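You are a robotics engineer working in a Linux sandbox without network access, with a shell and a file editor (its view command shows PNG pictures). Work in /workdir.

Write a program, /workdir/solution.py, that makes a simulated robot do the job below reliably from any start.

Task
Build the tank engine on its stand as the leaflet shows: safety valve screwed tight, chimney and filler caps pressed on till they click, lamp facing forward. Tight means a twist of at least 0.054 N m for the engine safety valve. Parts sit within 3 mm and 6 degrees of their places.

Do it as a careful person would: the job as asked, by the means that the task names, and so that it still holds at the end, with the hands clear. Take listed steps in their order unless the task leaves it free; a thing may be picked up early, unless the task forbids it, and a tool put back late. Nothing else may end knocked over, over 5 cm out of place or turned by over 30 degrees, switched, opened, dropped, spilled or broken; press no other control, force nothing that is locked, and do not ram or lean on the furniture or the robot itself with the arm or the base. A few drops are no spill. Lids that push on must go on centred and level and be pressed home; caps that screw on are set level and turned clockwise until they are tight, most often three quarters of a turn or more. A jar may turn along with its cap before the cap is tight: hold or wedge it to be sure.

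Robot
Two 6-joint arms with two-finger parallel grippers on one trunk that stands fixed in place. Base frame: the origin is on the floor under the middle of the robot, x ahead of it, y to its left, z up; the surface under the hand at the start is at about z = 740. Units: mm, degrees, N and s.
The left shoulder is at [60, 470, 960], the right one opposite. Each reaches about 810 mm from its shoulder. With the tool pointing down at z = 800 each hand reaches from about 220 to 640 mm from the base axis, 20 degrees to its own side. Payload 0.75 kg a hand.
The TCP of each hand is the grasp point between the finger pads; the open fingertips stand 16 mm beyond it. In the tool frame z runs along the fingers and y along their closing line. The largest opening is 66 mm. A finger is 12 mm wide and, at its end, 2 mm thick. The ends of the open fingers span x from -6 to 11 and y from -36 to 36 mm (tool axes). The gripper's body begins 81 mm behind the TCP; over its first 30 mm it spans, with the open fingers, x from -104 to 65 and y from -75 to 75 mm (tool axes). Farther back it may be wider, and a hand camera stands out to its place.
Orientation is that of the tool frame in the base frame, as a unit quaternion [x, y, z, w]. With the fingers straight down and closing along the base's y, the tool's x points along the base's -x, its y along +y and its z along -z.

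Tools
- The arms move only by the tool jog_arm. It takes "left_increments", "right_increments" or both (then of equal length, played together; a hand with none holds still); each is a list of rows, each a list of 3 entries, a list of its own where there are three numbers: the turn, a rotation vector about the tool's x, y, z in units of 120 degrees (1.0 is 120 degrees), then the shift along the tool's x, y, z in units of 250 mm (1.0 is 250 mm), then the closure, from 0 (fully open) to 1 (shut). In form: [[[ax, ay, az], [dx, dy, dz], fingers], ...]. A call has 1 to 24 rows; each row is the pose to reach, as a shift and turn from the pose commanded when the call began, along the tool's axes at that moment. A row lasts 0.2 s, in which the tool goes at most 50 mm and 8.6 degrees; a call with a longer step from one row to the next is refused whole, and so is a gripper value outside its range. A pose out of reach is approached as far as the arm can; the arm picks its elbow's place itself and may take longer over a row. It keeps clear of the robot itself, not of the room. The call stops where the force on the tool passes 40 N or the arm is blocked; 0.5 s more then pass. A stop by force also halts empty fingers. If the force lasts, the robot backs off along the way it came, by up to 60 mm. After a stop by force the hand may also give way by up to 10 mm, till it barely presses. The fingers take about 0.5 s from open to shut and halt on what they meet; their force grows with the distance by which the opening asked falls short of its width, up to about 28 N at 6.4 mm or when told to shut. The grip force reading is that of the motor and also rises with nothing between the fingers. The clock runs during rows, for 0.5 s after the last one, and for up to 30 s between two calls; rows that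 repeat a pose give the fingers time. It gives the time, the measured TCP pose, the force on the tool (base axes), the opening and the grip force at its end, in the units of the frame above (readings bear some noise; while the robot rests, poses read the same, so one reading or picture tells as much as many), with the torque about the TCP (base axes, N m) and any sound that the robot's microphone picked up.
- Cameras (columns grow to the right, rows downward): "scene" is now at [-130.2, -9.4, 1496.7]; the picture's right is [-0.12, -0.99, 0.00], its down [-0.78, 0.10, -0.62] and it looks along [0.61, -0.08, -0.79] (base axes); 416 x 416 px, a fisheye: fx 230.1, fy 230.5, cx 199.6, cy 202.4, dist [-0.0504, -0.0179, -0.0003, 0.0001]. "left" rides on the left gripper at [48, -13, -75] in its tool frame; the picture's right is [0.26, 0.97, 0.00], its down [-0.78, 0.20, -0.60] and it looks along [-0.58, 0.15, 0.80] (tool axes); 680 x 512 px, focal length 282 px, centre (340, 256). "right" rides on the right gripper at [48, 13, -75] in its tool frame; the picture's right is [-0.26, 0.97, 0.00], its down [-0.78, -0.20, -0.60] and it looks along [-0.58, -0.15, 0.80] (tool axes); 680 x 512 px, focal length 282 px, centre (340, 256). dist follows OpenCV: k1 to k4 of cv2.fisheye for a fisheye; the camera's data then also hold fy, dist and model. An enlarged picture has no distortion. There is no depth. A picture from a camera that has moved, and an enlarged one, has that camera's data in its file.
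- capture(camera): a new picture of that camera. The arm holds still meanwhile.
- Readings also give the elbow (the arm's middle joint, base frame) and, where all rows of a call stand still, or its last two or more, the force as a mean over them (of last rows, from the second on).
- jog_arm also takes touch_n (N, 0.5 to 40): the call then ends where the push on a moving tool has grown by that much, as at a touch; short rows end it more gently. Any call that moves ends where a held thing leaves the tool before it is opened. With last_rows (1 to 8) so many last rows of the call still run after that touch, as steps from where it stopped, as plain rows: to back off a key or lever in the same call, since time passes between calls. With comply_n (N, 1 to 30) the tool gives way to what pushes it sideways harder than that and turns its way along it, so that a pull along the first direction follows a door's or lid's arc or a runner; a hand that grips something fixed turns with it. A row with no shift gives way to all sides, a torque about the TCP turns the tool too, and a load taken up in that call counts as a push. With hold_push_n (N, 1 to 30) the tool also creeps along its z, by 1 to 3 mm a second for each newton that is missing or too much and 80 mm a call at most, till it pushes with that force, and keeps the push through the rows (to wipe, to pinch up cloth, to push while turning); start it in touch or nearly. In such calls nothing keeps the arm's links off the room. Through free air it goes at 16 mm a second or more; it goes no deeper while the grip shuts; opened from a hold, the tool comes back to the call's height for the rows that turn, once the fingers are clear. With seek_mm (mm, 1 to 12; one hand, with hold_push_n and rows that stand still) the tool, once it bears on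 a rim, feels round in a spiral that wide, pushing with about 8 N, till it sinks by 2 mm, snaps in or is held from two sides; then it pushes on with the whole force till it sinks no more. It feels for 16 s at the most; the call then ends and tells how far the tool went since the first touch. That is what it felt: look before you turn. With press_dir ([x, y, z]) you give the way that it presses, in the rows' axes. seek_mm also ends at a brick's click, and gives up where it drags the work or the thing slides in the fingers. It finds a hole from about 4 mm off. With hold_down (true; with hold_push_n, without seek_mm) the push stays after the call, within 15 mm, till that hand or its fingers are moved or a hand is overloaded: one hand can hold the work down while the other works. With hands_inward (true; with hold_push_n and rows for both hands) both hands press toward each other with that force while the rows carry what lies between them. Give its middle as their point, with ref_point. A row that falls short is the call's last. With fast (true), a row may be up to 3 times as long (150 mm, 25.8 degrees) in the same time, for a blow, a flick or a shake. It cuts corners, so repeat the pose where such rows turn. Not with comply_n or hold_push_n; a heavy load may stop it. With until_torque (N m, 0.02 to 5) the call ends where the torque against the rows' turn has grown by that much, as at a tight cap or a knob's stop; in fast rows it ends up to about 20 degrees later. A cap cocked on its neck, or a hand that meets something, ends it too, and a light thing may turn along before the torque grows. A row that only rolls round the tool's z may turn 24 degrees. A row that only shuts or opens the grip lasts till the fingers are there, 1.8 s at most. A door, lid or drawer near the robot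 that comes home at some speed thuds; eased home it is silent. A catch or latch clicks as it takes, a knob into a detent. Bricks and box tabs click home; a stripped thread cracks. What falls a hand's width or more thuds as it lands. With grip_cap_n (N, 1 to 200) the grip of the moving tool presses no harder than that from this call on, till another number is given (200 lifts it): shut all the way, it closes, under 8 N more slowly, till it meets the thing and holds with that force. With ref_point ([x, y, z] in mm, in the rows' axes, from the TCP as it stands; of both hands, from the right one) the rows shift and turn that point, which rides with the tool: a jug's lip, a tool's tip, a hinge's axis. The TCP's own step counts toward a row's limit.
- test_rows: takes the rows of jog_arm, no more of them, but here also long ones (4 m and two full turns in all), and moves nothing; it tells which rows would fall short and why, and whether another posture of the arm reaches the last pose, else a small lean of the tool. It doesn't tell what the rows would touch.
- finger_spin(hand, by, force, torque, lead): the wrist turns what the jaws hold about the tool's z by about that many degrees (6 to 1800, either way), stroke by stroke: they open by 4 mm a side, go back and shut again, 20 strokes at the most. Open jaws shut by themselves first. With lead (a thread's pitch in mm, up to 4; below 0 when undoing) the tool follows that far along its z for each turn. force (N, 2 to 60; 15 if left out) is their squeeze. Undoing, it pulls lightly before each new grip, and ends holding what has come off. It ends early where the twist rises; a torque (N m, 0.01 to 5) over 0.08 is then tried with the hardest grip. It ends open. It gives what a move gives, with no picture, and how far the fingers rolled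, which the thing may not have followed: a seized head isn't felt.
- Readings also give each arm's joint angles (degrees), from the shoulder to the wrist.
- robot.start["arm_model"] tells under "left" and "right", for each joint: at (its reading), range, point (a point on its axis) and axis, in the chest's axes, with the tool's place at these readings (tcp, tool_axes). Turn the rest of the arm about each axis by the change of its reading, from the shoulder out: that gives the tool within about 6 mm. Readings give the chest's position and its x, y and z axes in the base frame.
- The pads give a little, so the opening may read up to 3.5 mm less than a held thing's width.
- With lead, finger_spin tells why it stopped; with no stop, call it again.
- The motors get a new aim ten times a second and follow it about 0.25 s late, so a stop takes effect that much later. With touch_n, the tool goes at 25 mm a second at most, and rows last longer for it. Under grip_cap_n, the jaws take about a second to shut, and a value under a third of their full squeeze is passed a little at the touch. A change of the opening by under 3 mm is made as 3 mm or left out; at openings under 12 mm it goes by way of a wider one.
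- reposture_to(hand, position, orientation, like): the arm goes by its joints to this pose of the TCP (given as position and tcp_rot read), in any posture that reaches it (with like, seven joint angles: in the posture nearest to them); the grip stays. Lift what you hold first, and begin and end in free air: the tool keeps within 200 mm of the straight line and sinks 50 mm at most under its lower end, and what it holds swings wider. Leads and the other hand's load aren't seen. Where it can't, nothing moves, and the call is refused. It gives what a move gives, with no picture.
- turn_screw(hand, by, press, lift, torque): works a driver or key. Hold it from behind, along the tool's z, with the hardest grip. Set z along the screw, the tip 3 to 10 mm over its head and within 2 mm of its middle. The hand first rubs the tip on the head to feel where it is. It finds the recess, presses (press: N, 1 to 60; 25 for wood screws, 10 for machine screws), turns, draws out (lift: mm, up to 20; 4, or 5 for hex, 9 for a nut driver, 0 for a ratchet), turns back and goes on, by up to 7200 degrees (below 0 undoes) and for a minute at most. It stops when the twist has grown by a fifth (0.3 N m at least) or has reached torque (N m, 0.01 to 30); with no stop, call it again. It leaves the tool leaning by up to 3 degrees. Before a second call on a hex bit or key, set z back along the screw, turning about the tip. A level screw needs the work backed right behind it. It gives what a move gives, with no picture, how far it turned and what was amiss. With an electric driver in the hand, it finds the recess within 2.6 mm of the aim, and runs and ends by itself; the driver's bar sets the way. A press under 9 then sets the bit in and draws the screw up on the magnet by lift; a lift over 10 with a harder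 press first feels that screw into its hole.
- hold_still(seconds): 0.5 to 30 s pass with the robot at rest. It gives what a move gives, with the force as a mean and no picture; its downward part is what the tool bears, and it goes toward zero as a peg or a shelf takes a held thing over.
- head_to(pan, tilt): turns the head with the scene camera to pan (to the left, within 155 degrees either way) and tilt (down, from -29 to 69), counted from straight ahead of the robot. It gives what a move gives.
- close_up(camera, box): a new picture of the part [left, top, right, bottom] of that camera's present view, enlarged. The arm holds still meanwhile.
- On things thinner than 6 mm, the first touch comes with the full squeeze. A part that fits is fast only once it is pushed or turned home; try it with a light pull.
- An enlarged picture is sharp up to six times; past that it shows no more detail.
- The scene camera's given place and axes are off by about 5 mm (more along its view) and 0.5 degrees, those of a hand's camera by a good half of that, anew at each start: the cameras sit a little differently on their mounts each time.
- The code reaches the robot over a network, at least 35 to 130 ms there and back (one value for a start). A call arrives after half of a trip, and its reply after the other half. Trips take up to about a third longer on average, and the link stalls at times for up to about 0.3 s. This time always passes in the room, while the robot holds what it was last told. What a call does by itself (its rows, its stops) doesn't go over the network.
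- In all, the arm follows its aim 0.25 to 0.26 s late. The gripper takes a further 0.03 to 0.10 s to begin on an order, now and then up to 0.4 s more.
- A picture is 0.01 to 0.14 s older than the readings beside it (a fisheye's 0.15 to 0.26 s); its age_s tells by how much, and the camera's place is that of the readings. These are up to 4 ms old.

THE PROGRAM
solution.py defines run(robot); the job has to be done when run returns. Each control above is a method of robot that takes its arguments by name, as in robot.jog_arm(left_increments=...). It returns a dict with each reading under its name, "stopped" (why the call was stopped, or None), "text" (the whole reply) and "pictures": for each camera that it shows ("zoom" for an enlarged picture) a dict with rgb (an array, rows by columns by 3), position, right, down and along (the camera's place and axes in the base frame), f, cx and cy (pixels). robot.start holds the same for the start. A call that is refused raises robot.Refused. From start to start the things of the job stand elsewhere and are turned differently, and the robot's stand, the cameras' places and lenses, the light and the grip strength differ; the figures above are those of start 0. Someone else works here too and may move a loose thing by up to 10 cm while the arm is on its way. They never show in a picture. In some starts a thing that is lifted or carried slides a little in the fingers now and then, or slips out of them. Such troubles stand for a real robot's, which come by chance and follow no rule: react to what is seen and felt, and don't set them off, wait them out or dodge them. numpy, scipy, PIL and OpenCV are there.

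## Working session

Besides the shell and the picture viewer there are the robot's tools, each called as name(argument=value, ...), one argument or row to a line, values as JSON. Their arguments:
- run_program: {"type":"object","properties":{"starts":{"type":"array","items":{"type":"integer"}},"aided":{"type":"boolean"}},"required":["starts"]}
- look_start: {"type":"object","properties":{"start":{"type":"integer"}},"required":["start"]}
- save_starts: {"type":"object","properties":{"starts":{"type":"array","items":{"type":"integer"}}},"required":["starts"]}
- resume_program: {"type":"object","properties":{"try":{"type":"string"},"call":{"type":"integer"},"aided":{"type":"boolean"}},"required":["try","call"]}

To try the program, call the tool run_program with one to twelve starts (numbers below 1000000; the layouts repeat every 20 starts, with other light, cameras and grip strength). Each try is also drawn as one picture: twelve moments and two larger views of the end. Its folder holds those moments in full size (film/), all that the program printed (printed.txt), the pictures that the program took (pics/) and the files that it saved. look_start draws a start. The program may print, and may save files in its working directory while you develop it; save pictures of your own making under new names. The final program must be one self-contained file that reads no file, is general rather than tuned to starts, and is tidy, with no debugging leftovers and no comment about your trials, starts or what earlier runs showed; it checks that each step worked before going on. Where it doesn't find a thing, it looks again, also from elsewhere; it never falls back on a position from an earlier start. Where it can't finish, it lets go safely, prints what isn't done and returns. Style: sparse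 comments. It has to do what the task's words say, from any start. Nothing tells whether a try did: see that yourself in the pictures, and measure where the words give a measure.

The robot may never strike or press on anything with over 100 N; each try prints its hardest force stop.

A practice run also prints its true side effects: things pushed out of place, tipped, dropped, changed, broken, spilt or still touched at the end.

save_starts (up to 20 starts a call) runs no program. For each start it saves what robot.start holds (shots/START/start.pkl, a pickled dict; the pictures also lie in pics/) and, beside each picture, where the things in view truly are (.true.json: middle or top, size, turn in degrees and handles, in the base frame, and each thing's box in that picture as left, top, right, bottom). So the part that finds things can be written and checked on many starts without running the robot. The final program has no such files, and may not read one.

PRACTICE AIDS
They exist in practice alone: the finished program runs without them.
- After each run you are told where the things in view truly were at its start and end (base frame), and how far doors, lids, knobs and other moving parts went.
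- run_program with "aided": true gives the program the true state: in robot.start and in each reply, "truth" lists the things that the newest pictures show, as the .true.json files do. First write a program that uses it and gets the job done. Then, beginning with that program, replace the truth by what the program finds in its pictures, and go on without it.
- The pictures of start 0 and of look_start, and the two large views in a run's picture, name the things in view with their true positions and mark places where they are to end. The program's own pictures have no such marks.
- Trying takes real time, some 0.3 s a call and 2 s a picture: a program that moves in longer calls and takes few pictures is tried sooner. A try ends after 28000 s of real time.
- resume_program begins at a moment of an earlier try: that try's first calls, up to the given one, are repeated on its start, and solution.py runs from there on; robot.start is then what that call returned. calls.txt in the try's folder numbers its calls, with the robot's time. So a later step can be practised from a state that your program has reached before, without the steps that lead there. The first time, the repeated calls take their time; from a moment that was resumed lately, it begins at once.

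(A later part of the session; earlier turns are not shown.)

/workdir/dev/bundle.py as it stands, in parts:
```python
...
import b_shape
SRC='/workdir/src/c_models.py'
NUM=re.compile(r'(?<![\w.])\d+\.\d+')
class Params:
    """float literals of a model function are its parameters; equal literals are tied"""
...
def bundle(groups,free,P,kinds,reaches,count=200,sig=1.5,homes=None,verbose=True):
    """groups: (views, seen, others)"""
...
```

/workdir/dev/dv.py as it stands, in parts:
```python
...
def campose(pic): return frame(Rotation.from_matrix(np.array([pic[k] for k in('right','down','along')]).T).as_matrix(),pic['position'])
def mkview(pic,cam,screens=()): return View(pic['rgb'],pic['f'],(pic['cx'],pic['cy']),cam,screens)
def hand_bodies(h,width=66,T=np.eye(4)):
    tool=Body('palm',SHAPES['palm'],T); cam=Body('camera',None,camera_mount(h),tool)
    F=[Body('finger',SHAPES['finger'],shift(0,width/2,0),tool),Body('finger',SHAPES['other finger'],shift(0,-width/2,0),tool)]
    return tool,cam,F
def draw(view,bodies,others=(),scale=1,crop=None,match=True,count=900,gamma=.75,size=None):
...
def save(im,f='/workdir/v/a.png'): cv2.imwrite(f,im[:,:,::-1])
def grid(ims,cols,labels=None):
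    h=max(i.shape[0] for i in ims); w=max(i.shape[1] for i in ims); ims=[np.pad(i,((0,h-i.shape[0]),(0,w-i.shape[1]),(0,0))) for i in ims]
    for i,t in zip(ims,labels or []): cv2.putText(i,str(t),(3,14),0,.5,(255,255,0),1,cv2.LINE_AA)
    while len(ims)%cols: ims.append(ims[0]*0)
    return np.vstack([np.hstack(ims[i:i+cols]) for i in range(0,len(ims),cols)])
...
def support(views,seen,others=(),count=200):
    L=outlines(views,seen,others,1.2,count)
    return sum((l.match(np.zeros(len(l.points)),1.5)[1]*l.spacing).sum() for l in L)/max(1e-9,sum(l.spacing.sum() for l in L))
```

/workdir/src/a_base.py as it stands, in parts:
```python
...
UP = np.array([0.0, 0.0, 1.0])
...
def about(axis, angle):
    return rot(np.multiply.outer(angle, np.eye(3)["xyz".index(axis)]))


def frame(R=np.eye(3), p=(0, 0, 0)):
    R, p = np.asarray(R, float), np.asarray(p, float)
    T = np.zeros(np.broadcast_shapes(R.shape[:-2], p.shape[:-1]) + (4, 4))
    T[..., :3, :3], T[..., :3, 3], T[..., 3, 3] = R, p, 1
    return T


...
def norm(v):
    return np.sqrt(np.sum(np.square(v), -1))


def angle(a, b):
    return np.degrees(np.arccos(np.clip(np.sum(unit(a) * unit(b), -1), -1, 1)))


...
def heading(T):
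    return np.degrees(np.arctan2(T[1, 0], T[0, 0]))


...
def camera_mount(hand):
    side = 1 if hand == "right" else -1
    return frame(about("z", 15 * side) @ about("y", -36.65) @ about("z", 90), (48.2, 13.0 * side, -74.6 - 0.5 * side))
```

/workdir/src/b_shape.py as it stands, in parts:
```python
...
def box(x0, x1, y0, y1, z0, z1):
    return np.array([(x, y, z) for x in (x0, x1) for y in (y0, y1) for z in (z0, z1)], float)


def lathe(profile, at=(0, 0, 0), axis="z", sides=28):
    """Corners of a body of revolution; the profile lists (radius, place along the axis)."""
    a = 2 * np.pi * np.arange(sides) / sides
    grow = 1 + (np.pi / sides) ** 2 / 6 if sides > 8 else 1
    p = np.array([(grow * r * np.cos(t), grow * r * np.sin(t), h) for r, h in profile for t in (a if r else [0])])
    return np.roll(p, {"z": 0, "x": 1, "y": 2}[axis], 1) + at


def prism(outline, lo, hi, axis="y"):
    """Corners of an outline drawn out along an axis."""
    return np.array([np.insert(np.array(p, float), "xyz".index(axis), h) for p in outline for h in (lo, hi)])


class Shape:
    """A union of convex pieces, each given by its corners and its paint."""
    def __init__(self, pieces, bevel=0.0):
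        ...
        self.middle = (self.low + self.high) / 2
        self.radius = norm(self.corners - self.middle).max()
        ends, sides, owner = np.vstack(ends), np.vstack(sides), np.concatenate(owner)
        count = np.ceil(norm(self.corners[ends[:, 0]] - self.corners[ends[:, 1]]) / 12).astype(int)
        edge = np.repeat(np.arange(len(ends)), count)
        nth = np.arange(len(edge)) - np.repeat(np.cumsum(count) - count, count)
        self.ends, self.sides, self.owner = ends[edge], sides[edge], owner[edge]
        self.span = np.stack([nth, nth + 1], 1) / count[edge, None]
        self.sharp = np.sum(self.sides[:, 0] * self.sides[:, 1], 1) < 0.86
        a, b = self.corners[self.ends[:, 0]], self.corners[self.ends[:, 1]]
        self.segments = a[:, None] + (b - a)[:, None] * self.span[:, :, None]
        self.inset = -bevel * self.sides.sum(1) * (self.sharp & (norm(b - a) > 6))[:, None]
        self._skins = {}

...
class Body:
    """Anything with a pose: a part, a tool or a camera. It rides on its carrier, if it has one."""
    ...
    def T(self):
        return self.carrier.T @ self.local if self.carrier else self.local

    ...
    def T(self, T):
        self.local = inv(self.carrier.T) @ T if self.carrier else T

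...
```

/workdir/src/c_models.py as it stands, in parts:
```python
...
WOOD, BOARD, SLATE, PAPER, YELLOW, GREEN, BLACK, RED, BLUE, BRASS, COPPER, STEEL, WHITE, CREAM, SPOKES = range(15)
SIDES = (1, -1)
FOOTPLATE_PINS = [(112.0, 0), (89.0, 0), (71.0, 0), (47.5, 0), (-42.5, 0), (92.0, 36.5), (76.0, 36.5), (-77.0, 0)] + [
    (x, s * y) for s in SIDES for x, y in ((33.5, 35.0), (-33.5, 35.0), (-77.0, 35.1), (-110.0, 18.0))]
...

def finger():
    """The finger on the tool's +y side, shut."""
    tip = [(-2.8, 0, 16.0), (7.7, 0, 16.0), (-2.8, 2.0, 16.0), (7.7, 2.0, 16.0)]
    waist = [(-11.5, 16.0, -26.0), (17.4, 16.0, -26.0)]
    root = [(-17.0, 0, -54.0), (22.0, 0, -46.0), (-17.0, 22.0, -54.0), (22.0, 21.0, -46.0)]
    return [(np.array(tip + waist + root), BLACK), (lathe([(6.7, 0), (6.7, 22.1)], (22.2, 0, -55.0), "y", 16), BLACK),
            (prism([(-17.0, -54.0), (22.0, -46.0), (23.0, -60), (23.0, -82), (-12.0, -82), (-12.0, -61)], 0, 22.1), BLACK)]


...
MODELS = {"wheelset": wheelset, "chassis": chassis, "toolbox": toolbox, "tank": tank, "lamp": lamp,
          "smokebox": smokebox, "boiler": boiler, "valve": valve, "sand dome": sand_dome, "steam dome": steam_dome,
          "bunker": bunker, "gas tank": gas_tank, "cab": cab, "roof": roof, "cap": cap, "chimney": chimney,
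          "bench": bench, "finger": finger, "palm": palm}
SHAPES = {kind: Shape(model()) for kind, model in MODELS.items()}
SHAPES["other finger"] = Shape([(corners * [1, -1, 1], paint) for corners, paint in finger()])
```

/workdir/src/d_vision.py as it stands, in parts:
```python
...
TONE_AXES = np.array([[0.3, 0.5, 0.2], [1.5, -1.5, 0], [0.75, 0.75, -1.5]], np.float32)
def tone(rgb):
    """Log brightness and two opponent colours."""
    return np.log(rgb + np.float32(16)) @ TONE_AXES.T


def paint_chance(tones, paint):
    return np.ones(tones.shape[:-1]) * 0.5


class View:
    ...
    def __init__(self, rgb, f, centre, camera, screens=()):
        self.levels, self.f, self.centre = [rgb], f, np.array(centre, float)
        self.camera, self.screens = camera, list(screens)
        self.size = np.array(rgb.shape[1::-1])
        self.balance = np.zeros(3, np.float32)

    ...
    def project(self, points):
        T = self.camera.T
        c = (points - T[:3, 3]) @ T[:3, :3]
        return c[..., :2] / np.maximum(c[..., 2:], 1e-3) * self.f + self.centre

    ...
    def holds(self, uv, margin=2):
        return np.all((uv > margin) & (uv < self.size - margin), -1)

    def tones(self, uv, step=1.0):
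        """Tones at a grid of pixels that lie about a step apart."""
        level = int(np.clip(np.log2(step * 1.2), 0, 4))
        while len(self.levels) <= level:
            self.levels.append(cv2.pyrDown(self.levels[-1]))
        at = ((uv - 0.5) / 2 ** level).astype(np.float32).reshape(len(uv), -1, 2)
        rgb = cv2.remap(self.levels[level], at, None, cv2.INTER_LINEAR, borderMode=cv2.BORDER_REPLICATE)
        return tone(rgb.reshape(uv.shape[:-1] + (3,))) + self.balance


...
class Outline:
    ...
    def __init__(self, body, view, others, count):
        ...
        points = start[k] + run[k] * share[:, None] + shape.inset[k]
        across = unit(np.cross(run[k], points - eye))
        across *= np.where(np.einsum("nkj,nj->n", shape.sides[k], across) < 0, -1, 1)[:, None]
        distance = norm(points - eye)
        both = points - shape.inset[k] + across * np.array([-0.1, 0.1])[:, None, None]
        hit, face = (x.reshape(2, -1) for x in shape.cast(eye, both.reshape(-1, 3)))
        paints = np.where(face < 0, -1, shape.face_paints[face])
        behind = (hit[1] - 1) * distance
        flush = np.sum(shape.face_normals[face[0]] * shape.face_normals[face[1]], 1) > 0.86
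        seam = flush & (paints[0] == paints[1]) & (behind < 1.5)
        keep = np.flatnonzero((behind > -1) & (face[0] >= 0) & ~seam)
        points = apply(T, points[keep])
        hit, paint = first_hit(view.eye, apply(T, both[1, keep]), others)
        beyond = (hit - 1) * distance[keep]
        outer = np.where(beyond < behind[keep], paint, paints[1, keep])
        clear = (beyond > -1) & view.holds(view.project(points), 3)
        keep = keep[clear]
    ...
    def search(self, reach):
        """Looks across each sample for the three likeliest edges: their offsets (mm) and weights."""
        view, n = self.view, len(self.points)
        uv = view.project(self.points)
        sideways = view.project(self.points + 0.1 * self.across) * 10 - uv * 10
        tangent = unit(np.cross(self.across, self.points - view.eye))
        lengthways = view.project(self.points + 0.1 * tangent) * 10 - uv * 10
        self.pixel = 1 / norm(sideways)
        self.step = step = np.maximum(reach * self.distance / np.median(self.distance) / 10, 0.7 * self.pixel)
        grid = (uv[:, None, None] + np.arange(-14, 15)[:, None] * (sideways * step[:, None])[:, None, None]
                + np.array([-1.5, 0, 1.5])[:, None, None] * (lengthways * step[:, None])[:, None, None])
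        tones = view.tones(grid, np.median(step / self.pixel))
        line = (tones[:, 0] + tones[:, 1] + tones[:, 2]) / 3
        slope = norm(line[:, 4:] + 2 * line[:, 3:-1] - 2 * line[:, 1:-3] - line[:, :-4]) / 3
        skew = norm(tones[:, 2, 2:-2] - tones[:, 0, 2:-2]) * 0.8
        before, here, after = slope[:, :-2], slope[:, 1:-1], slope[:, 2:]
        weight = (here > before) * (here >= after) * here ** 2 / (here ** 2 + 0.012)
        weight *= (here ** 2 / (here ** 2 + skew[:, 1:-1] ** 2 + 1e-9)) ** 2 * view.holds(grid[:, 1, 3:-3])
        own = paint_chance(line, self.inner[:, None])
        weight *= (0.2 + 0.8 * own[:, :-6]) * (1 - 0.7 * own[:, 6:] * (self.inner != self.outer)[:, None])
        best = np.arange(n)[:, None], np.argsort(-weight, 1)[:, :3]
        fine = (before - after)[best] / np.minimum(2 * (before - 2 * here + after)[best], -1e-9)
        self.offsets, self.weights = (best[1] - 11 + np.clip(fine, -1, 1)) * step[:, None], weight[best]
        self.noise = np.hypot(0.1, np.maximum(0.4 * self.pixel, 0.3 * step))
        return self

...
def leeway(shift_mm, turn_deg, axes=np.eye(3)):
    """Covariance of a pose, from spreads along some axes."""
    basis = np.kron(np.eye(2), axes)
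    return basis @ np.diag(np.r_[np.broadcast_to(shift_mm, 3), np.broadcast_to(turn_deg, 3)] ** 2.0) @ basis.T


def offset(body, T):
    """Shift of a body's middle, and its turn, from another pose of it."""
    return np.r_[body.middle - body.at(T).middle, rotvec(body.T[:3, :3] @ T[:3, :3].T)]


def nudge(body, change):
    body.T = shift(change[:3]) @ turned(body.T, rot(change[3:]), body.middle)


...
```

```bash
cd /workdir && cat > dev/b8.py <<'E'
import sys; sys.path.insert(0,'/workdir/dev')
from bundle import *
def load8():
    L=pickle.load(open('/workdir/runs/008_start0/log.pkl','rb'))
    try: S=pickle.load(open('/workdir/dev/state8.pkl','rb'))
    except FileNotFoundError:
        B,C=pickle.load(open('/tmp/b0.pkl','rb')); S=dict(B=B+[('cab',frame(about('x',90),[585,-400,771]))],C=C,tools=pickle.load(open('/tmp/c8.pkl','rb')),mount={h:camera_mount(h) for h in HANDS})
    B=[Body(k,SHAPES[k],T) for k,T in S['B']]; bench=Body('bench',SHAPES['bench'],frame(about('z',90),[530,-180,749]))
    cab=[b for b in B if b.kind=='cab']; G={}; V={}
    for i,l in enumerate(L):
        if l['tag']=='base':
            tool,cam,F=hand_bodies(l['h'],66,S['tools'][i]); g=G[i]=dict(tool=tool,cam=cam,F=F,views=[],h=l['h'],read=campose(l['pic'])@inv(cam.local),l=l,seen=[bench]+[b for b in B if b is not cab[i<52]])
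        V[i]=(mkview(l['pic'],cam,F),g); g['views'].append(V[i][0])
    L=pickle.load(open('/workdir/runs/011_start0/log.pkl','rb')); cam=Body('camera',None,S['C'])
    scene=([mkview(l['pic'],cam) for l in L if l['tag']=='tile'],[bench]+B[:-1],[])
    def store(): pickle.dump(dict(S,B=[(b.kind,b.T) for b in B],C=cam.T,tools={i:g['tool'].T for i,g in G.items()}),open('/workdir/dev/state8.pkl','wb'))
    return B,bench,G,V,scene,store
def show(V,I,cols=5,size=400):
    ims=[]
    for i,k in I:
        v,g=V[i]; bs=[b for b in g['seen'] if b.kind==k]; b=min(bs,key=lambda b:norm(v.project(b.middle)-v.size/2))
        ims.append(draw(v,[b],[o for o in g['seen'] if o is not b],crop=b,size=size,count=300))
    save(grid(ims,cols,[i for i,k in I]))
if __name__=='__main__':
    B,bench,G,V,scene,store=load8(); P=Params()
    if sys.argv[1]=='first':
        best=[]; W=[V[i][0] for i in (59,60,70,109,110)]; b=B[-1]
        for yaw in range(0,360,30):
          for dx,dy in((0,0),(20,0),(-20,0),(0,20),(0,-20),(0,-40),(20,-40),(-20,-40),(40,-20)):
            R=about('z',yaw)@about('y',90); b.T=frame(R,np.array([585+dx,-430+dy,771])-R@b.shape.middle)
            fit(W[::2],[b],{b:leeway([20,20,2],[2,2,15])},reaches=(25,12,5),count=80); best.append((support(W,[b]),b.T))
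        s,b.T=max(best,key=lambda t:t[0]); print(s,b.middle)
        rng=np.random.default_rng(0)
        for i in (49,51,63,65,67):
            g=G[i]; tool=g['tool']; best=[]; S=[b for b in g['seen'] if b.shape.radius>18]
            for k in range(25):
                tool.T=g['read']; nudge(tool,np.r_[0,0,0,rng.normal(0,2.5,3)])
                fit(g['views'][:1],S,{tool:leeway(6,3)},reaches=(25,12,5,3),count=100,homes={tool:g['read']}); best.append((support(g['views'][:1],S),tool.T))
            s,tool.T=max(best,key=lambda t:t[0]); print(i,s,offset(tool,g['read']))
        store()
    else:
        free={g['tool']:leeway(5,2) for g in G.values()}|{b:leeway(2,3) for b in B}|{scene[0][0].camera:leeway(5,.5)}
        bundle([(g['views'],g['seen'],[]) for g in G.values()]+[scene],free,P,[k for k in MODELS if k not in('finger','palm')],eval(sys.argv[1]))
        store(); pickle.dump(P.val,open('/tmp/val.pkl','wb'))
        print(' '.join('%d:%.2f'%(i,support(g['views'],g['seen'])) for i,g in G.items()))
        show(V,eval(sys.argv[2]))
E
python3 dev/b8.py first; time python3 dev/b8.py "(4,3,2,1.5,1,1)" "[(15,'roof'),(111,'roof'),(25,'sand dome'),(57,'sand dome'),(92,'bunker'),(6,'cab'),(71,'cab'),(106,'toolbox'),(64,'gas tank'),(66,'steam dome'),(69,'cap'),(82,'chimney'),(45,'smokebox'),(128,'smokebox'),(78,'lamp'),(138,'tank'),(115,'boiler'),(126,'valve'),(147,'wheelset'),(151,'wheelset')]"
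```

```text
0.7771504894606412 [ 583.67 -436.45  771.43]
49 0.3865048726085164 [ -9.74 -13.49   2.61   2.21  -2.51  -2.62]
51 0.5881612796853296 [ -9.14 -11.46   0.66   1.86  -2.79  -2.66]
63 0.6627864808679853 [ -0.47 -17.65   2.95   4.38  -0.78  -1.24]
65 0.7510255728367561 [-6.6  -6.66  1.76  3.06 -1.93 -1.12]
67 0.7924654158671046 [-6.1  -6.46  0.12  3.65 -0.6   0.29]
reach 4 support 0.712
reach 3 support 0.727
reach 2 support 0.726
reach 1.5 support 0.726
reach 1 support 0.732
reach 1 support 0.735
wheelset: 3.0>1.30 21.5>19.91 21.0>20.95 23.0>21.15 19.0>18.97 28.2>28.49 16.0>15.76
chassis: 112.0>110.96 89.0>87.95 71.0>69.94 47.5>46.93 42.5>41.95 92.0>90.87 36.5>35.98 76.0>74.91 77.0>77.45 33.5>32.41 35.0>34.56 35.1>35.08 110.0>110.46 18.0>18.03 37.0>36.05 120.0>119.74 46.0>45.90 3.0>2.35 25.0>26.07 16.5>16.37 19.5>18.80 16.0>16.26 116.0>115.97 119.9>119.74 45.0>44.66 25.1>26.61 3.5>3.73 128.0>126.77 14.0>14.72 9.0>9.11 130.0>128.45 42.0>43.46? 30.0>33.19? 38.0>39.33? 34.0>34.96 8.0>11.54? 72.0>72.78 100.0>98.96? 31.0>30.11? 17.0>14.92? 50.0>49.21? 70.0>72.80? 54.0>54.11? 2.5>2.42 5.5>5.70 1.5>1.42 8.1>7.30
toolbox: 15.0>14.86 7.5>7.41 15.1>17.23 15.5>15.31 8.0>7.78 18.0>17.29
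tank: 10.3>10.69 9.0>8.61 6.0>5.38 15.0>14.80 52.5>52.15 10.0>10.32 29.0>28.39 3.5>3.65 34.5>35.53 36.0>34.68? 43.0>39.94
lamp: 7.0>7.04 18.0>18.91 4.0>4.02 21.0>22.08 3.9>4.08 25.0>25.03 4.5>4.97 8.5>8.08 2.5>1.27? 9.8>9.22 13.0>13.14
smokebox: 17.0>17.20 17.1>17.71 8.0>7.90 16.0>17.28 15.0>15.76 24.0>23.79 18.0>18.18 36.0>35.91 20.0>19.71 19.5>19.82 23.0>22.96 1.2>0.48 27.0>24.09? 38.0>32.94 12.0>11.97 61.0>60.75 4.5>4.78 69.0>70.06? 3.3>3.77 71.0>70.64
boiler: 21.0>20.85 57.0>56.78 36.0>35.72 39.0>36.33 53.0>51.95 13.0>14.69 54.0>56.57 32.0>33.08 13.1>14.58 10.5>11.02 58.0>57.73 38.0>37.10 3.5>3.89 65.0>66.40 12.5>12.94 4.0>3.16 5.5>6.34 7.0>7.98 65.1>65.20 32.1>32.76 21.3>21.08 1.25>1.92 54.5>54.27 16.0>16.37 20.0>19.59 54.6>54.71
valve: 5.0>5.43 3.0>3.40 4.4>5.88 8.3>8.42 5.1>4.79 6.0>7.40? 7.5>7.65 8.0>4.81 22.0>22.03 23.5>21.53? 4.2>5.63 26.0>23.27
sand dome: 10.5>10.90 1.0>-0.04 9.5>10.34 2.5>-0.39 13.0>12.59? 8.8>9.66 16.0>15.24 6.8>7.99? 18.7>17.11? 3.6>4.12 20.4>21.37 3.5>4.14 22.5>21.36 23.0>22.93
steam dome: 12.5>13.38 1.0>-0.04 11.5>12.41 2.5>-0.85 17.0>16.70? 10.7>12.08 20.8>20.41 8.2>9.54? 24.2>23.55? 4.5>5.84? 26.3>25.82? 27.0>27.54?
bunker: 9.0>8.98 30.0>29.74 31.0>35.78 7.5>9.01 28.5>29.67 34.5>35.80
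gas tank: 13.0>12.37 1.0>0.11 37.0>38.23 9.0>8.15 42.0>42.61 44.0>43.22 2.6>2.67 49.0>48.24
cab: 42.0>41.46 44.0>43.84 20.0>20.04 22.0>22.26 84.0>83.71 46.0>41.55 76.0>76.01 28.0>28.06 8.0>5.01 15.0>14.66 44.5>44.84 47.5>42.84 9.0>10.36 19.6>19.60 22.5>22.77 28.1>27.03 69.0>65.88
roof: 5.0>6.57 1.5>0.99 9.5>7.23 48.0>48.08 26.5>26.49 8.0>8.68 8.1>8.60 25.0>24.85 19.0>17.12 41.0>37.37
cap: 7.5>6.98 11.5>11.77
chimney: 11.0>11.87 1.5>-0.01 7.5>7.47 6.0>-0.56 7.6>7.68 38.0>37.54 10.5>10.83 43.0>44.81 45.0>45.31 8.5>8.91 48.0>47.66
bench: 380.0>379.68? 380.1>379.50? 110.0>109.50 200.0>199.84? 9.0>8.02 140.0>139.56 42.0>41.52 7.0>7.67 7.5>7.10 95.0>90.54 80.0>78.26 111.0>111.63 22.0>23.03 28.0>28.51 14.0>16.10 111.1>110.12 122.0>121.89 15.0>14.84 34.0>33.50 46.0>44.99 21.5>20.59 19.0>20.74 21.0>24.47 15.1>16.34 22.1>22.87 28.1>28.71 230.0>229.78? 320.0>314.77? 121.0>119.08 171.0>170.91 20.1>20.88 3.0>2.89 3.1>3.21 6.0>6.66 8.0>11.20 17.0>17.98 9.1>11.29
0:0.83 3:0.83 5:0.82 8:0.78 10:0.78 13:0.80 16:0.77 19:0.78 22:0.79 26:0.78 28:0.78 30:0.77 32:0.78 34:0.81 36:0.70 39:0.75 42:0.79 43:0.69 46:0.70 49:0.40 51:0.63 54:0.79 55:0.81 59:0.82 61:0.84 63:0.73 65:0.82 67:0.83 70:0.83 73:0.76 76:0.74 79:0.76 81:0.77 84:0.79 87:0.79 89:0.77 91:0.80 94:0.77 96:0.78 98:0.81 101:0.83 104:0.81 107:0.80 109:0.80 112:0.77 114:0.81 116:0.79 119:0.79 121:0.79 123:0.77 125:0.77 127:0.77 129:0.80 132:0.81 134:0.81 136:0.79 139:0.81 142:0.81 144:0.77 146:0.79 148:0.76 150:0.80 154:0.76 156:0.78
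real	0m48.306s
user	0m46.789s
sys	0m0.413s
```

View /workdir/v/a.png

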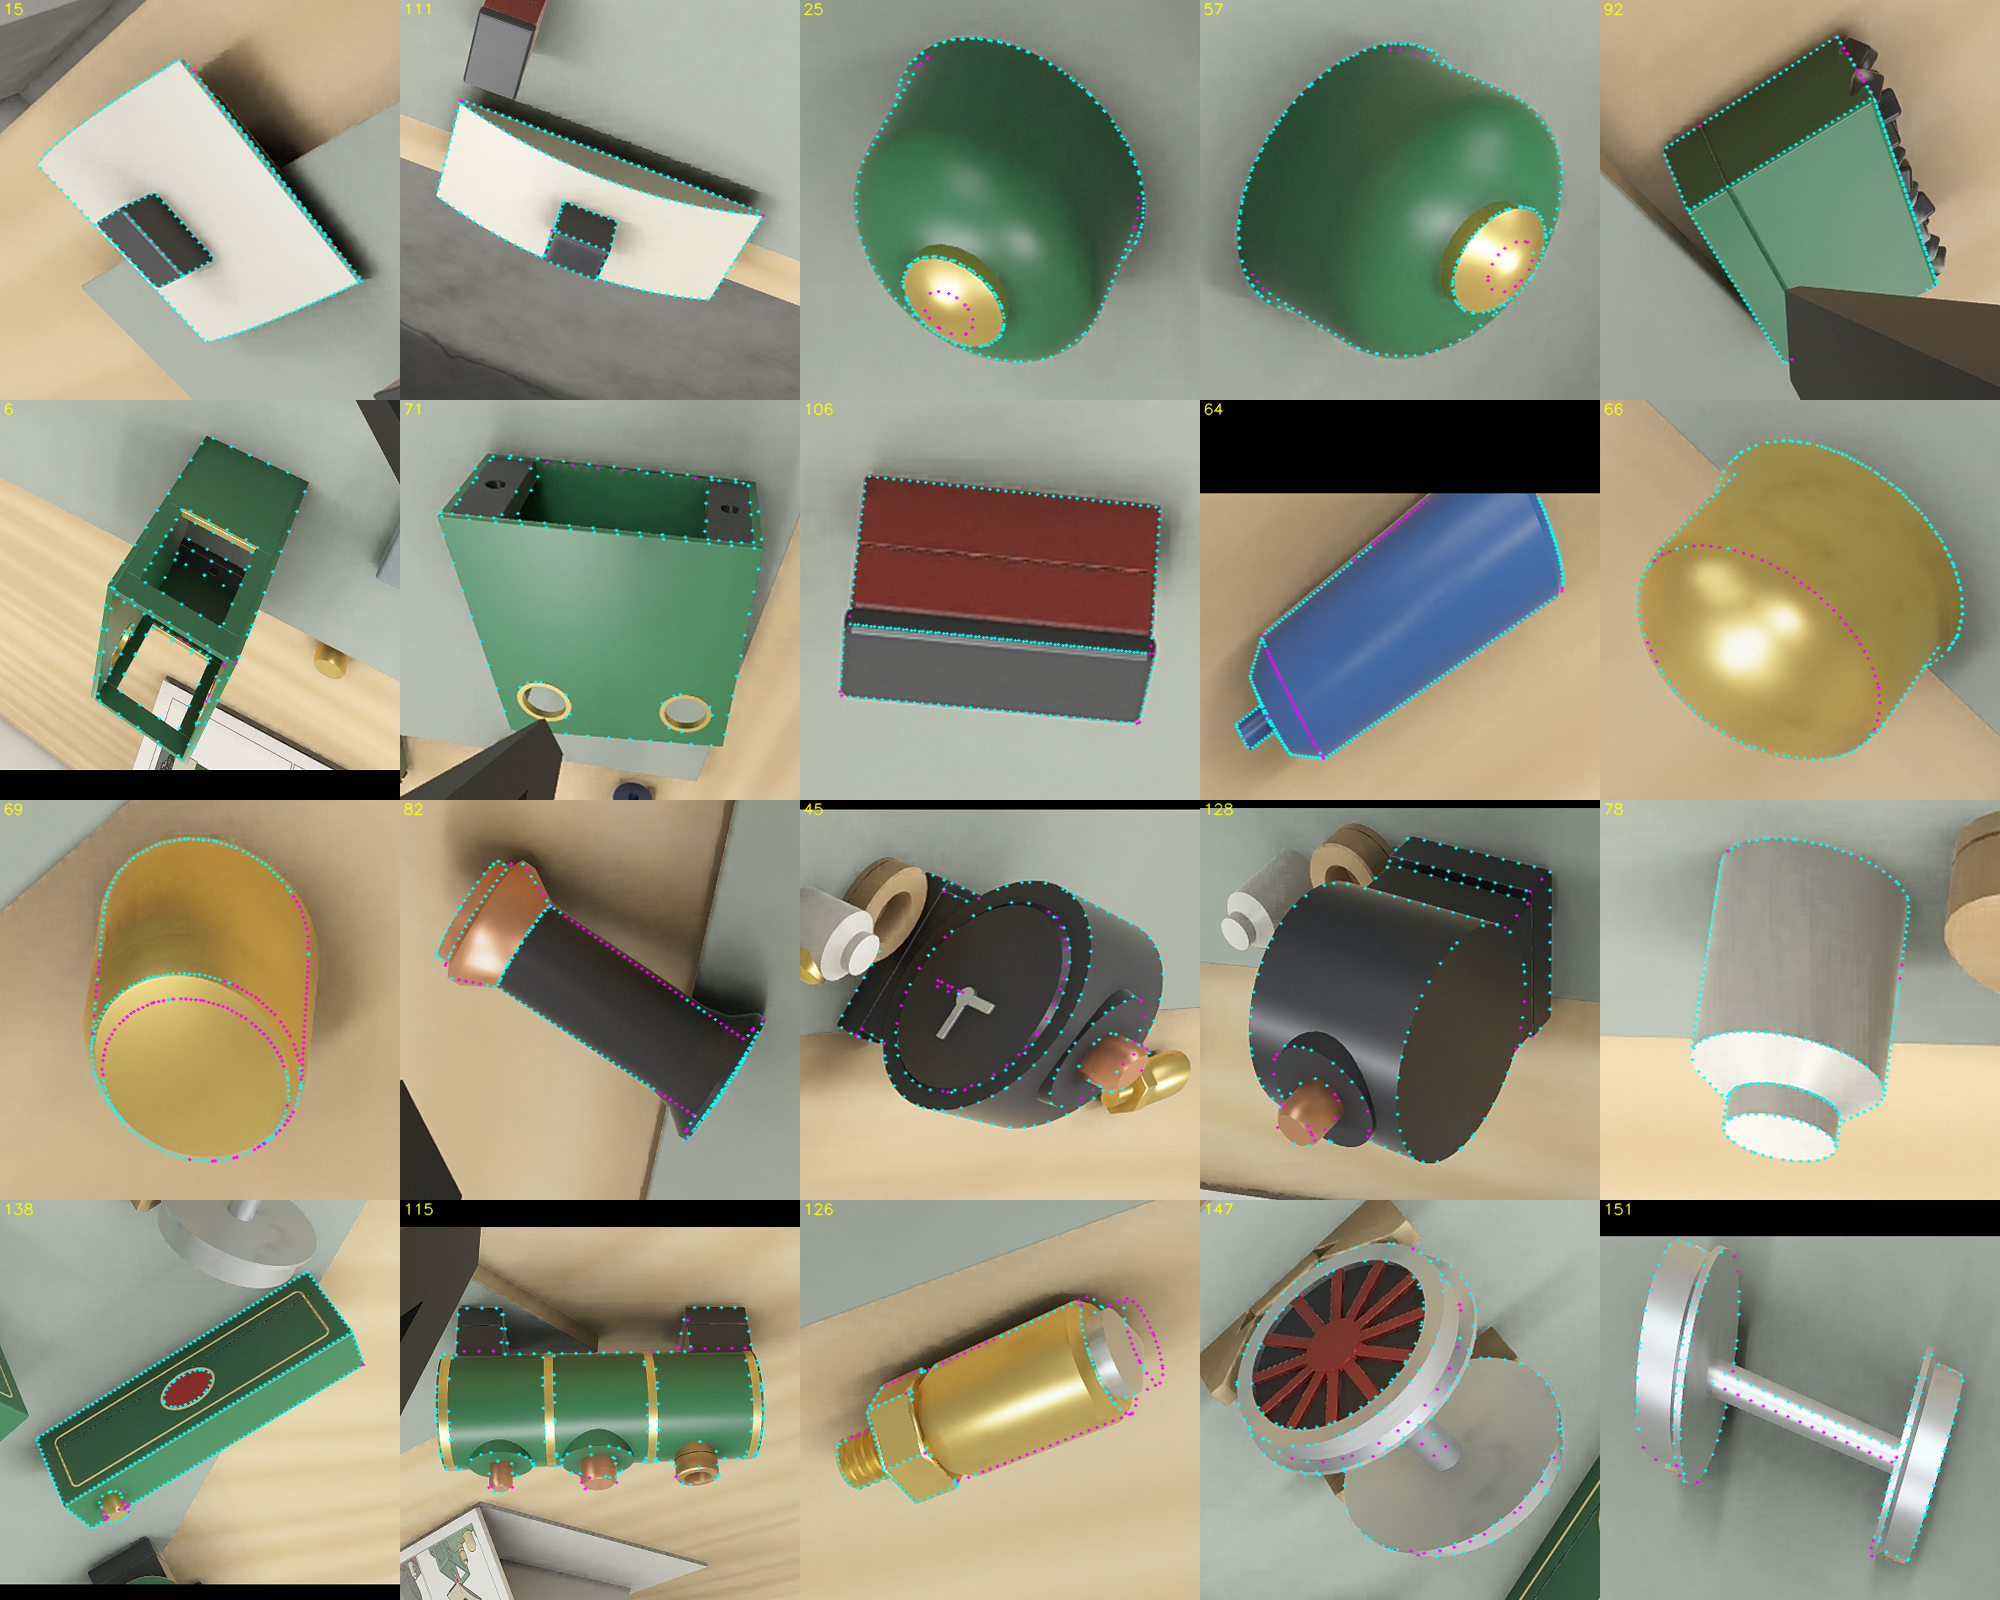

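```bash
cd /workdir && python3 - <<'E'
s=open('src/c_models.py').read()
a=s.index('FOOTPLATE_PINS'); b=s.index('def finger():')
s=s[:a]+'''FOOTPLATE_PINS = [(111.0, 0), (88.0, 0), (70.0, 0), (47.0, 0), (-42.0, 0), (91.0, 36.0), (75.0, 36.0), (-77.5, 0)] + [
    (x, s * y) for s in SIDES for x, y in ((32.5, 34.5), (-32.51, 34.5), (-77.5, 35.0), (-110.5, 18.0))]


def bench():
    pieces = [(box(-380.0, 380.1, -110.0, 200.0, -9.0, 0), BOARD), (box(-140.0, 140.0, -42.0, 42.0, 0, 8.0), SLATE),
              (lathe([(9.01, 0), (9.01, 7.5)], (90.5, -78.0, 0)), WOOD)]
    for s in SIDES:
        pieces += [(box(-111.5, 111.5, s * 23.0, s * 28.5, 8.0, 16.0), STEEL),
                   (box(s * 110.01, s * 122.0, -15.0, 15.0, 8.0, 34.0), WOOD)]
        for x, way in ((45.0, 1), (45.0, -1), (-45.0, 1), (-45.0, -1)):
            wedge = [(x + way * 7.0, 16.0), (x + way * 20.7, 16.0), (x + way * 20.7, 24.5), (x + way * 18.0, 24.5)]
            pieces.append((prism(wedge, s * 22.9, s * 28.7), YELLOW))
    for x in (230.0, 315.0):
        for y in (119.0, 171.0):
            pieces.append((box(x - 21.0, x + 21.0, y - 3.0, y + 3.0, 0, 3.01), WOOD))
            for s in SIDES:
                wedge = [(x + s * 7.0, 3.01), (x + s * 21.0, 3.01), (x + s * 21.0, 11.3), (x + s * 18.0, 11.3)]
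                pieces.append((prism(wedge, y - 3.0, y + 3.0), WOOD))
    return pieces


def wheelset():
    pieces = [(lathe([(3.0, -20.0), (3.0, 20.0)], axis="y", sides=12), STEEL)]
    for s in SIDES:
        pieces += [(lathe([(21.0, s * 20.0), (21.0, s * 21.5)], axis="y", sides=36), STEEL),
                   (lathe([(19.0, s * 21.5), (19.0, s * 28.3)], axis="y", sides=36), STEEL),
                   (lathe([(15.8, s * 28.3), (15.8, s * 28.3 + s / 5)], axis="y"), SPOKES)]
    return pieces


def chassis():
    pieces = [(box(36.01, 120.0, -46.0, 46.0, -3.0, 0), BLACK), (box(-120.0, -26.0, -46.0, 46.0, -3.0, 0), BLACK)]
    for s in SIDES:
        y = s * 16.3, s * 18.8
        pieces += [(box(-26.0, 36.01, s * 16.0, s * 46.0, -3.0, 0), BLACK),
                   (box(s * 116.0, s * 120.0, -45.0, 45.0, -27.0, -3.0), RED),
                   (lathe([(3.7, s * 120.0), (3.7, s * 126.8)], (0, 0, -14.7), "x", 12), BLACK),
                   (lathe([(9.0, s * 126.8), (9.0, s * 128.6)], (0, 0, -14.7), "x", 20), STEEL),
                   (prism([(-41.5, -3.0), (41.5, -3.0), (41.5, -32), (39, -35.01), (-39, -35.01), (-41.5, -32)], *y), BLACK),
                   (lathe([(8.5, 73.0), (8.5, 99.0)], (0, s * 32.0, -17.0), "x", 16), GREEN)]
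        pieces += [(prism([(e * 48.5, -3.0), (e * 116.0, -3.0), (e * 116.0, -18), (e * 72, -35.01), (e * 51, -35.01),
                           (e * 48.5, -32)], *y), BLACK) for e in SIDES]
    return pieces + [(lathe([(2.5, 0), (2.5, 5.4), (1.4, 7.2)], (x, y, 0), sides=12), STEEL) for x, y in FOOTPLATE_PINS]


def toolbox():
    return [(box(-15.0, 15.0, -7.5, 7.5, 0, 15.01), RED), (box(-15.5, 15.5, -8.0, 8.0, 15.01, 17.5), BLACK)]


def tank():
    badge = lathe([(1, -10.7), (1, 10.7)], axis="y", sides=20) * [8.6, 1, 5.4] + [0, 0, 14.8]
    return [(box(-52.5, 52.5, -10.5, 10.5, 0, 28.7), GREEN), (badge, RED),
            (lathe([(3.7, 28.7), (3.7, 34.0), (2.7, 35.7)], (40.0, 0, 0), sides=16), BRASS)]


def lamp():
    return [(lathe([(7.0, 0), (7.0, 19.0)], sides=20), WHITE), (lathe([(7.0, 19.0), (4.0, 22.0)], sides=20), WHITE),
            (lathe([(4.0, 22.0), (4.0, 25.0)], sides=16), WHITE),
            (lathe([(4.9, 5), (4.9, 8.0), (2.5, 9.2)], (0, 0, 13.0), "x", 16), BRASS)]


def smokebox():
    return [(box(-17.5, 17.5, -18.0, 18.0, 0, 8.0), BLACK), (box(-17.5, 17.5, -16.0, 16.0, 8.0, 20), BLACK),
            (lathe([(24.0, -18.01), (24.0, 18.01)], (0, 0, 36.0), "x", 36), BLACK),
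            (lathe([(19.8, 18.01), (19.8, 19.7), (8, 21.5)], (0, 0, 36.0), "x"), BLACK),
            (box(21, 22.8, -1.0, 1.0, 36.0, 46.0), STEEL),
            (lathe([(12.0, 55), (12.0, 61.0)], sides=24), BLACK),
            (lathe([(4.8, 61.0), (4.8, 69.2), (3.7, 71.0)], sides=16), COPPER)]


def boiler():
    pieces = [(lathe([(21.0, -57.0), (21.0, 57.0)], (0, 0, 36.0), "x", 36), GREEN),
              (box(36.3, 52.1, -15.0, 15.0, 0, 22), BLACK), (box(-56.8, -33.0, -15.0, 15.0, 0, 22), BLACK),
              (lathe([(11.0, 52), (11.0, 58.0)], (37.0, 0, 0), sides=24), GREEN),
              (lathe([(3.9, 58.0), (3.9, 65.2), (2.8, 67.0)], (37.0, 0, 0), sides=16), COPPER),
              (lathe([(13.0, 51), (13.0, 58.0)], (3.0, 0, 0), sides=24), GREEN),
              (lathe([(6.2, 58.0), (6.2, 65.2), (5.0, 67.0)], (3.0, 0, 0), sides=16), COPPER),
              (lathe([(8.0, 55), (8.0, 65.4)], (-33.01, 0, 0), sides=20), COPPER)]
    return pieces + [(lathe([(21.3, x - 1.5), (21.3, x + 1.5)], (0, 0, 36.0), "x", 36), BRASS)
                     for x in (-54.3, -16.4, 19.6, 54.31)]


def valve():
    return [(lathe([(2.6, -5.5), (3.2, -4.9), (3.2, 0)], sides=16), BRASS),
            (lathe([(8.4, 0), (8.4, 4.8)], sides=6), BRASS),
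            (lathe([(6.5, 4.8), (8.0, 7.0), (8.0, 21.5), (6.51, 23.0)], sides=24), BRASS),
            (lathe([(5.0, 23.0), (5.0, 25.0)], sides=16), STEEL)]


def sand_dome():
    return [(lathe([(10.7, 0), (10.7, 0.8), (9.8, 3.0)]), GREEN),
            (lathe([(9.8, 3.0), (9.8, 13.0), (9.2, 15.7), (7.4, 18.2), (4.0, 20.0)]), GREEN),
            (lathe([(4.0, 20.0), (4.0, 22.3), (0, 23.0)], sides=16), BRASS)]


def steam_dome():
    return [(lathe([(12.7, 0), (12.7, 0.8), (11.8, 3.0)]), BRASS),
            (lathe([(11.8, 3.0), (11.8, 17.0), (11.0, 20.6), (8.6, 23.9), (4.7, 26.2), (0, 27.0)]), BRASS)]


def bunker():
    return [(box(-9.2, 9.2, -30.0, 30.0, 0, 36.0), GREEN), (box(-7, 7, -28, 28, 36.0, 39), BLACK)]


def gas_tank():
    return [(lathe([(12.0, 0), (12.8, 0.8), (12.8, 38.2), (8.2, 43.0)]), BLUE),
            (lathe([(2.7, 43.0), (2.7, 48.7)], sides=12), BLUE)]


def cab():
    pieces = []
    for s in SIDES:
        y = s * 41.5, s * 44.0
        pieces += [(box(s * 20.0, s * 22.5, -44.0, 44.0, 0, 84.0), GREEN), (box(-20.0, 20.0, *y, 0, 42.0), GREEN),
                   (box(-20.0, 20.0, *y, 76.0, 84.0), GREEN), (box(-20.0, 20.0, s * 28.0, s * 41.5, 0, 5.0), BLACK),
                   (box(-15.0, 15.0, s * 41.5, s * 44.8, 42.0, 43.2), BRASS)]
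        for e in SIDES:
            pieces += [(box(e * 15.0, e * 20.0, *y, 42.0, 76.0), GREEN),
                       (lathe([(10.3, s * 19.6), (10.3, s * 22.9)], (0, e * 27.0, 66.0), "x", 20), BRASS)]
    return pieces


def roof():
    arch = [(y, 6.5 + 1.0 + 7.2 * (1 - (y / 48.0) ** 2)) for y in np.linspace(-48.0, 48.0, 11)]
    return [(prism(arch + [(-48.0, 6.5), (48.0, 6.5)], -26.5, 26.5, "x"), CREAM),
            (box(-8.9, 8.9, -8.9, 8.9, 14, 25.0), BLACK), (box(-18, 18, -40, 40, 0, 6.5), BLACK)]


def cap():
    return [(lathe([(7.5, 0), (7.5, 11.5), (6.3, 12.9)], sides=24), BRASS),
            (lathe([(6.3, 12.9), (6.3, 12.9 + 1 / 8)], sides=24), BRASS)]


def chimney():
    return [(lathe([(11.0, 0), (11.0, 1.5), (7.6, 7.0)]), BLACK), (lathe([(7.6, 7.0), (7.6, 37.7)], sides=24), BLACK),
            (lathe([(7.6, 37.7), (10.7, 43.0), (10.7, 45.0)]), COPPER), (lathe([(8.9, 45.0), (8.9, 48.0)]), COPPER)]


'''+s[b:]
s=s.replace("Shape(model()) for","Shape(model(), 0 if kind == \"finger\" else 0.15) for")
open('src/c_models.py','w').write(s)
s=open('src/b_shape.py').read()
s=s.replace("self.sides[:, 1], 1) < 0.86","self.sides[:, 1], 1) < 0.6")
open('src/b_shape.py','w').write(s)
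s=open('src/d_vision.py').read()
s=s.replace("face[1]], 1) > 0.86","face[1]], 1) > 0.75")
s=s.replace('''    def tones(self, uv, step=1.0):
        """Tones at a grid''','''    def colours(self, uv, step=1.0):
        """Colours at a grid''').replace("return tone(rgb.reshape(uv.shape[:-1] + (3,))) + self.balance","return rgb.reshape(uv.shape[:-1] + (3,)) * self.balance").replace("self.balance = np.zeros(3","self.balance = np.ones(3")
a=s.index("        tones = view.tones(grid"); b=s.index("        best = np.arange(n)")
s=s[:a]+'''        rgb = view.colours(grid, np.median(step / self.pixel))
        mean = (rgb[:, 0] + rgb[:, 1] + rgb[:, 2]) / 3
        line = mean @ TONE_AXES.T
        slope = norm(line[:, 4:] + 2 * line[:, 3:-1] - 2 * line[:, 1:-3] - line[:, :-4]) / 3
        skew = norm((rgb[:, 2, 3:-3] - rgb[:, 0, 3:-3]) @ TONE_AXES.T) * 0.8
        before, here, after = slope[:, :-2], slope[:, 1:-1], slope[:, 2:]
        faint = 0.055 * (line[:, :-6, 0] + line[:, 6:, 0] + 40)
        weight = (here > before) * (here >= after) * here ** 2 / (here ** 2 + faint ** 2)
        weight *= (here ** 2 / (here ** 2 + skew ** 2 + 1e-9)) ** 2 * view.holds(grid[:, 1, 3:-3])
        own = paint_chance(mean, self.inner[:, None])
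        weight *= (0.2 + 0.8 * own[:, :-6]) * (1 - 0.7 * own[:, 6:] * (self.inner != self.outer)[:, None])
'''+s[b:]
open('src/d_vision.py','w').write(s)
E
cat > /tmp/a.py <<'E'
import sys; sys.path.insert(0,'dev')
from b8 import *
B,bench,G,V,scene,store=load8(); P=Params()
for b in B:
    if b.kind in('sand dome','steam dome','cap','lamp','toolbox','chassis','roof'):
        z=740 if b.kind=='cap' else 749; T=b.T; b.T=frame(about('z',heading(T)),[T[0,3],T[1,3],z-b.shape.low[2]])
free={g['tool']:leeway(5,2) for g in G.values()}|{b:leeway(2,3) for b in B}|{scene[0][0].camera:leeway(5,.5)}
groups=[(g['views'],g['seen'],[]) for i,g in G.items() if i not in(49,51)]+[scene]
bundle(groups,free,P,[],(2,1))
flat=[b for b in B if angle(b.T[:3,2],UP)<2.5 and b.kind!='wheelset']
for b in flat:
    z=740 if b.kind=='cap' else 749; T=b.T; print(b.kind,T[2,3]+b.shape.low[2]-z,angle(T[:3,2],UP)); b.T=frame(about('z',heading(T)),[T[0,3],T[1,3],z-b.shape.low[2]]); free[b]=leeway([2,2,.02],[.02,.02,3])
bundle(groups,free,P,[k for k in MODELS if k not in('finger','palm')],(.7,.5,.4),sig=.3)
store(); pickle.dump(P.val,open('/tmp/val.pkl','wb'))
show(V,[(15,'roof'),(111,'roof'),(25,'sand dome'),(57,'sand dome'),(95,'bunker'),(6,'cab'),(71,'cab'),(106,'toolbox'),(64,'gas tank'),(66,'steam dome'),(69,'cap'),(82,'chimney'),(45,'smokebox'),(128,'smokebox'),(48,'lamp'),(141,'tank'),(115,'boiler'),(126,'valve'),(147,'wheelset'),(151,'wheelset')])
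E
python3 /tmp/a.py
```

```text
reach 2 support 0.723
reach 1 support 0.725
chassis 0.14036807770810356 0.008947711691080428
tank 0.20024665611776982 0.05738003027760274
tank 0.16726910696456798 0.08441378389353799
smokebox 0.26102482683791095 0.0496183313734063
cab 0.16925818574145524 0.10891979515590278
roof -0.01916526301022259 0.06365908315535275
steam dome 0.32198775509630195 1.3652152443788355
sand dome -0.3583990042034202 0.1544467660352777
lamp 0.24908350985617744 0.19004135061752223
toolbox 0.3257658214232606 0.09825290511552641
cap -0.6489587662750864 2.1110648476262774
reach 0.7 support 0.756
reach 0.5 support 0.761
reach 0.4 support 0.760
wheelset: 3.0>3.40 20.0>19.95 21.0>20.98 21.5>21.13 19.0>18.98 28.3>28.48 15.8>15.89
chassis: 111.0>111.03 88.0>88.08 70.0>70.03 47.0>47.02 42.0>42.00 91.0>91.08 36.0>35.97 75.0>75.05 77.5>77.48 32.5>33.04 34.5>34.50 32.51>31.94 35.0>35.06 110.5>110.50 18.0>17.99 36.01>36.02 120.0>119.98 46.0>46.08 3.0>2.67 26.0>25.97 16.3>15.98 18.8>19.17 16.0>16.16 116.0>115.90 45.0>44.99 27.0>26.94 3.7>3.83 126.8>126.93 14.7>14.91 9.0>9.05 128.6>128.56 41.5>41.87? 35.01>35.05 8.5>8.68? 73.0>72.20 99.0>99.65 32.0>32.37? 17.0>16.92? 48.5>48.65? 2.5>2.48 5.4>5.28 1.4>1.38 7.2>7.10
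toolbox: 15.0>15.04 7.5>7.49 15.01>15.65 15.5>15.48 8.0>8.01 17.5>17.67
tank: 10.7>10.63 8.6>9.70 5.4>6.03 14.8>14.85 52.5>52.40 10.5>10.49 28.7>28.92 3.7>3.84 34.0>34.39 2.7>3.15 35.7>36.05 40.0>39.99
lamp: 7.0>7.04 19.0>18.99 4.0>4.05 22.0>22.10 25.0>25.07 4.9>4.89 8.0>8.19 9.2>9.21 13.0>12.98
smokebox: 17.5>17.46 18.0>17.91 8.0>8.21 16.0>16.03 24.0>23.91 18.01>18.22 36.0>36.16 19.8>19.66 19.7>19.89 21.5>22.30 22.8>23.36 1.0>1.19 46.0>45.05 12.0>12.07 61.0>61.14 4.8>4.77 69.2>69.19? 3.7>3.81 71.0>71.09
boiler: 21.0>20.97 57.0>56.81 36.0>36.06 36.3>36.21 52.1>52.21 15.0>14.94 56.8>56.67 33.0>32.92 11.0>11.07 58.0>58.15 37.0>37.20 3.9>4.00 65.2>65.21 2.8>2.89 67.0>67.07 13.0>13.04 3.0>3.24 6.2>6.47 5.0>5.37 8.0>8.02 65.4>65.59 33.01>32.82 21.3>21.23 1.5>1.64 54.3>54.32 16.4>16.30 19.6>19.70 54.31>54.71
valve: 3.2>3.57 4.9>5.82 8.4>8.61 4.8>5.15 6.5>6.58 8.0>7.96 7.0>7.00 21.5>21.17 6.51>6.73? 23.0>22.13 5.0>5.52 25.0>23.67
sand dome: 10.7>10.91 9.8>10.38 13.0>13.17 9.2>9.64 15.7>15.56 7.4>7.37? 18.2>18.04? 4.0>4.02 20.0>19.61 22.3>21.55
steam dome: 12.7>13.40 0.8>0.23? 11.8>12.44 11.0>11.87 20.6>21.04 8.6>9.21 23.9>24.21 26.2>26.35?
bunker: 9.2>9.22 30.0>29.98 36.0>36.14
gas tank: 12.0>12.02 12.8>12.75 0.8>0.84 38.2>37.93 8.2>8.49 43.0>43.01 2.7>2.82 48.7>48.84
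cab: 41.5>41.53 44.0>44.10 20.0>20.00 22.5>22.53 84.0>84.18 42.0>41.79 76.0>75.99 28.0>27.98 5.0>5.34 15.0>14.42 44.8>44.97 43.2>42.47 10.3>10.12 19.6>19.55 22.9>22.95 27.0>27.01 66.0>66.11
roof: 6.5>6.22 1.0>1.32 7.2>7.15 48.0>48.17 26.5>26.61 8.9>8.84 25.0>24.80
cap: 7.5>7.41 11.5>10.13 6.3>6.54 12.9>12.04
chimney: 11.0>11.96 1.5>0.66 7.6>7.74 7.0>6.63 37.7>37.80 10.7>10.80 43.0>42.58 45.0>45.57 8.9>8.94 48.0>47.85
bench: 380.0>380.03 380.1>379.97 110.0>109.86 200.0>200.04 9.0>8.66 140.0>139.73 42.0>41.75 8.0>7.67 9.01>9.98 7.5>8.59 90.5>89.94 78.0>79.99 111.5>111.80 23.0>22.92 28.5>28.71 16.0>16.08 110.01>110.05 122.0>122.13 15.0>14.98 34.0>33.56 45.0>45.01 7.0>6.79 20.7>21.06 24.5>23.88 18.0>17.73 22.9>22.78 28.7>28.86 230.0>230.01 315.0>315.06 119.0>119.08 171.0>171.02 21.0>21.06 3.0>3.02 3.01>3.16 11.3>11.09
```

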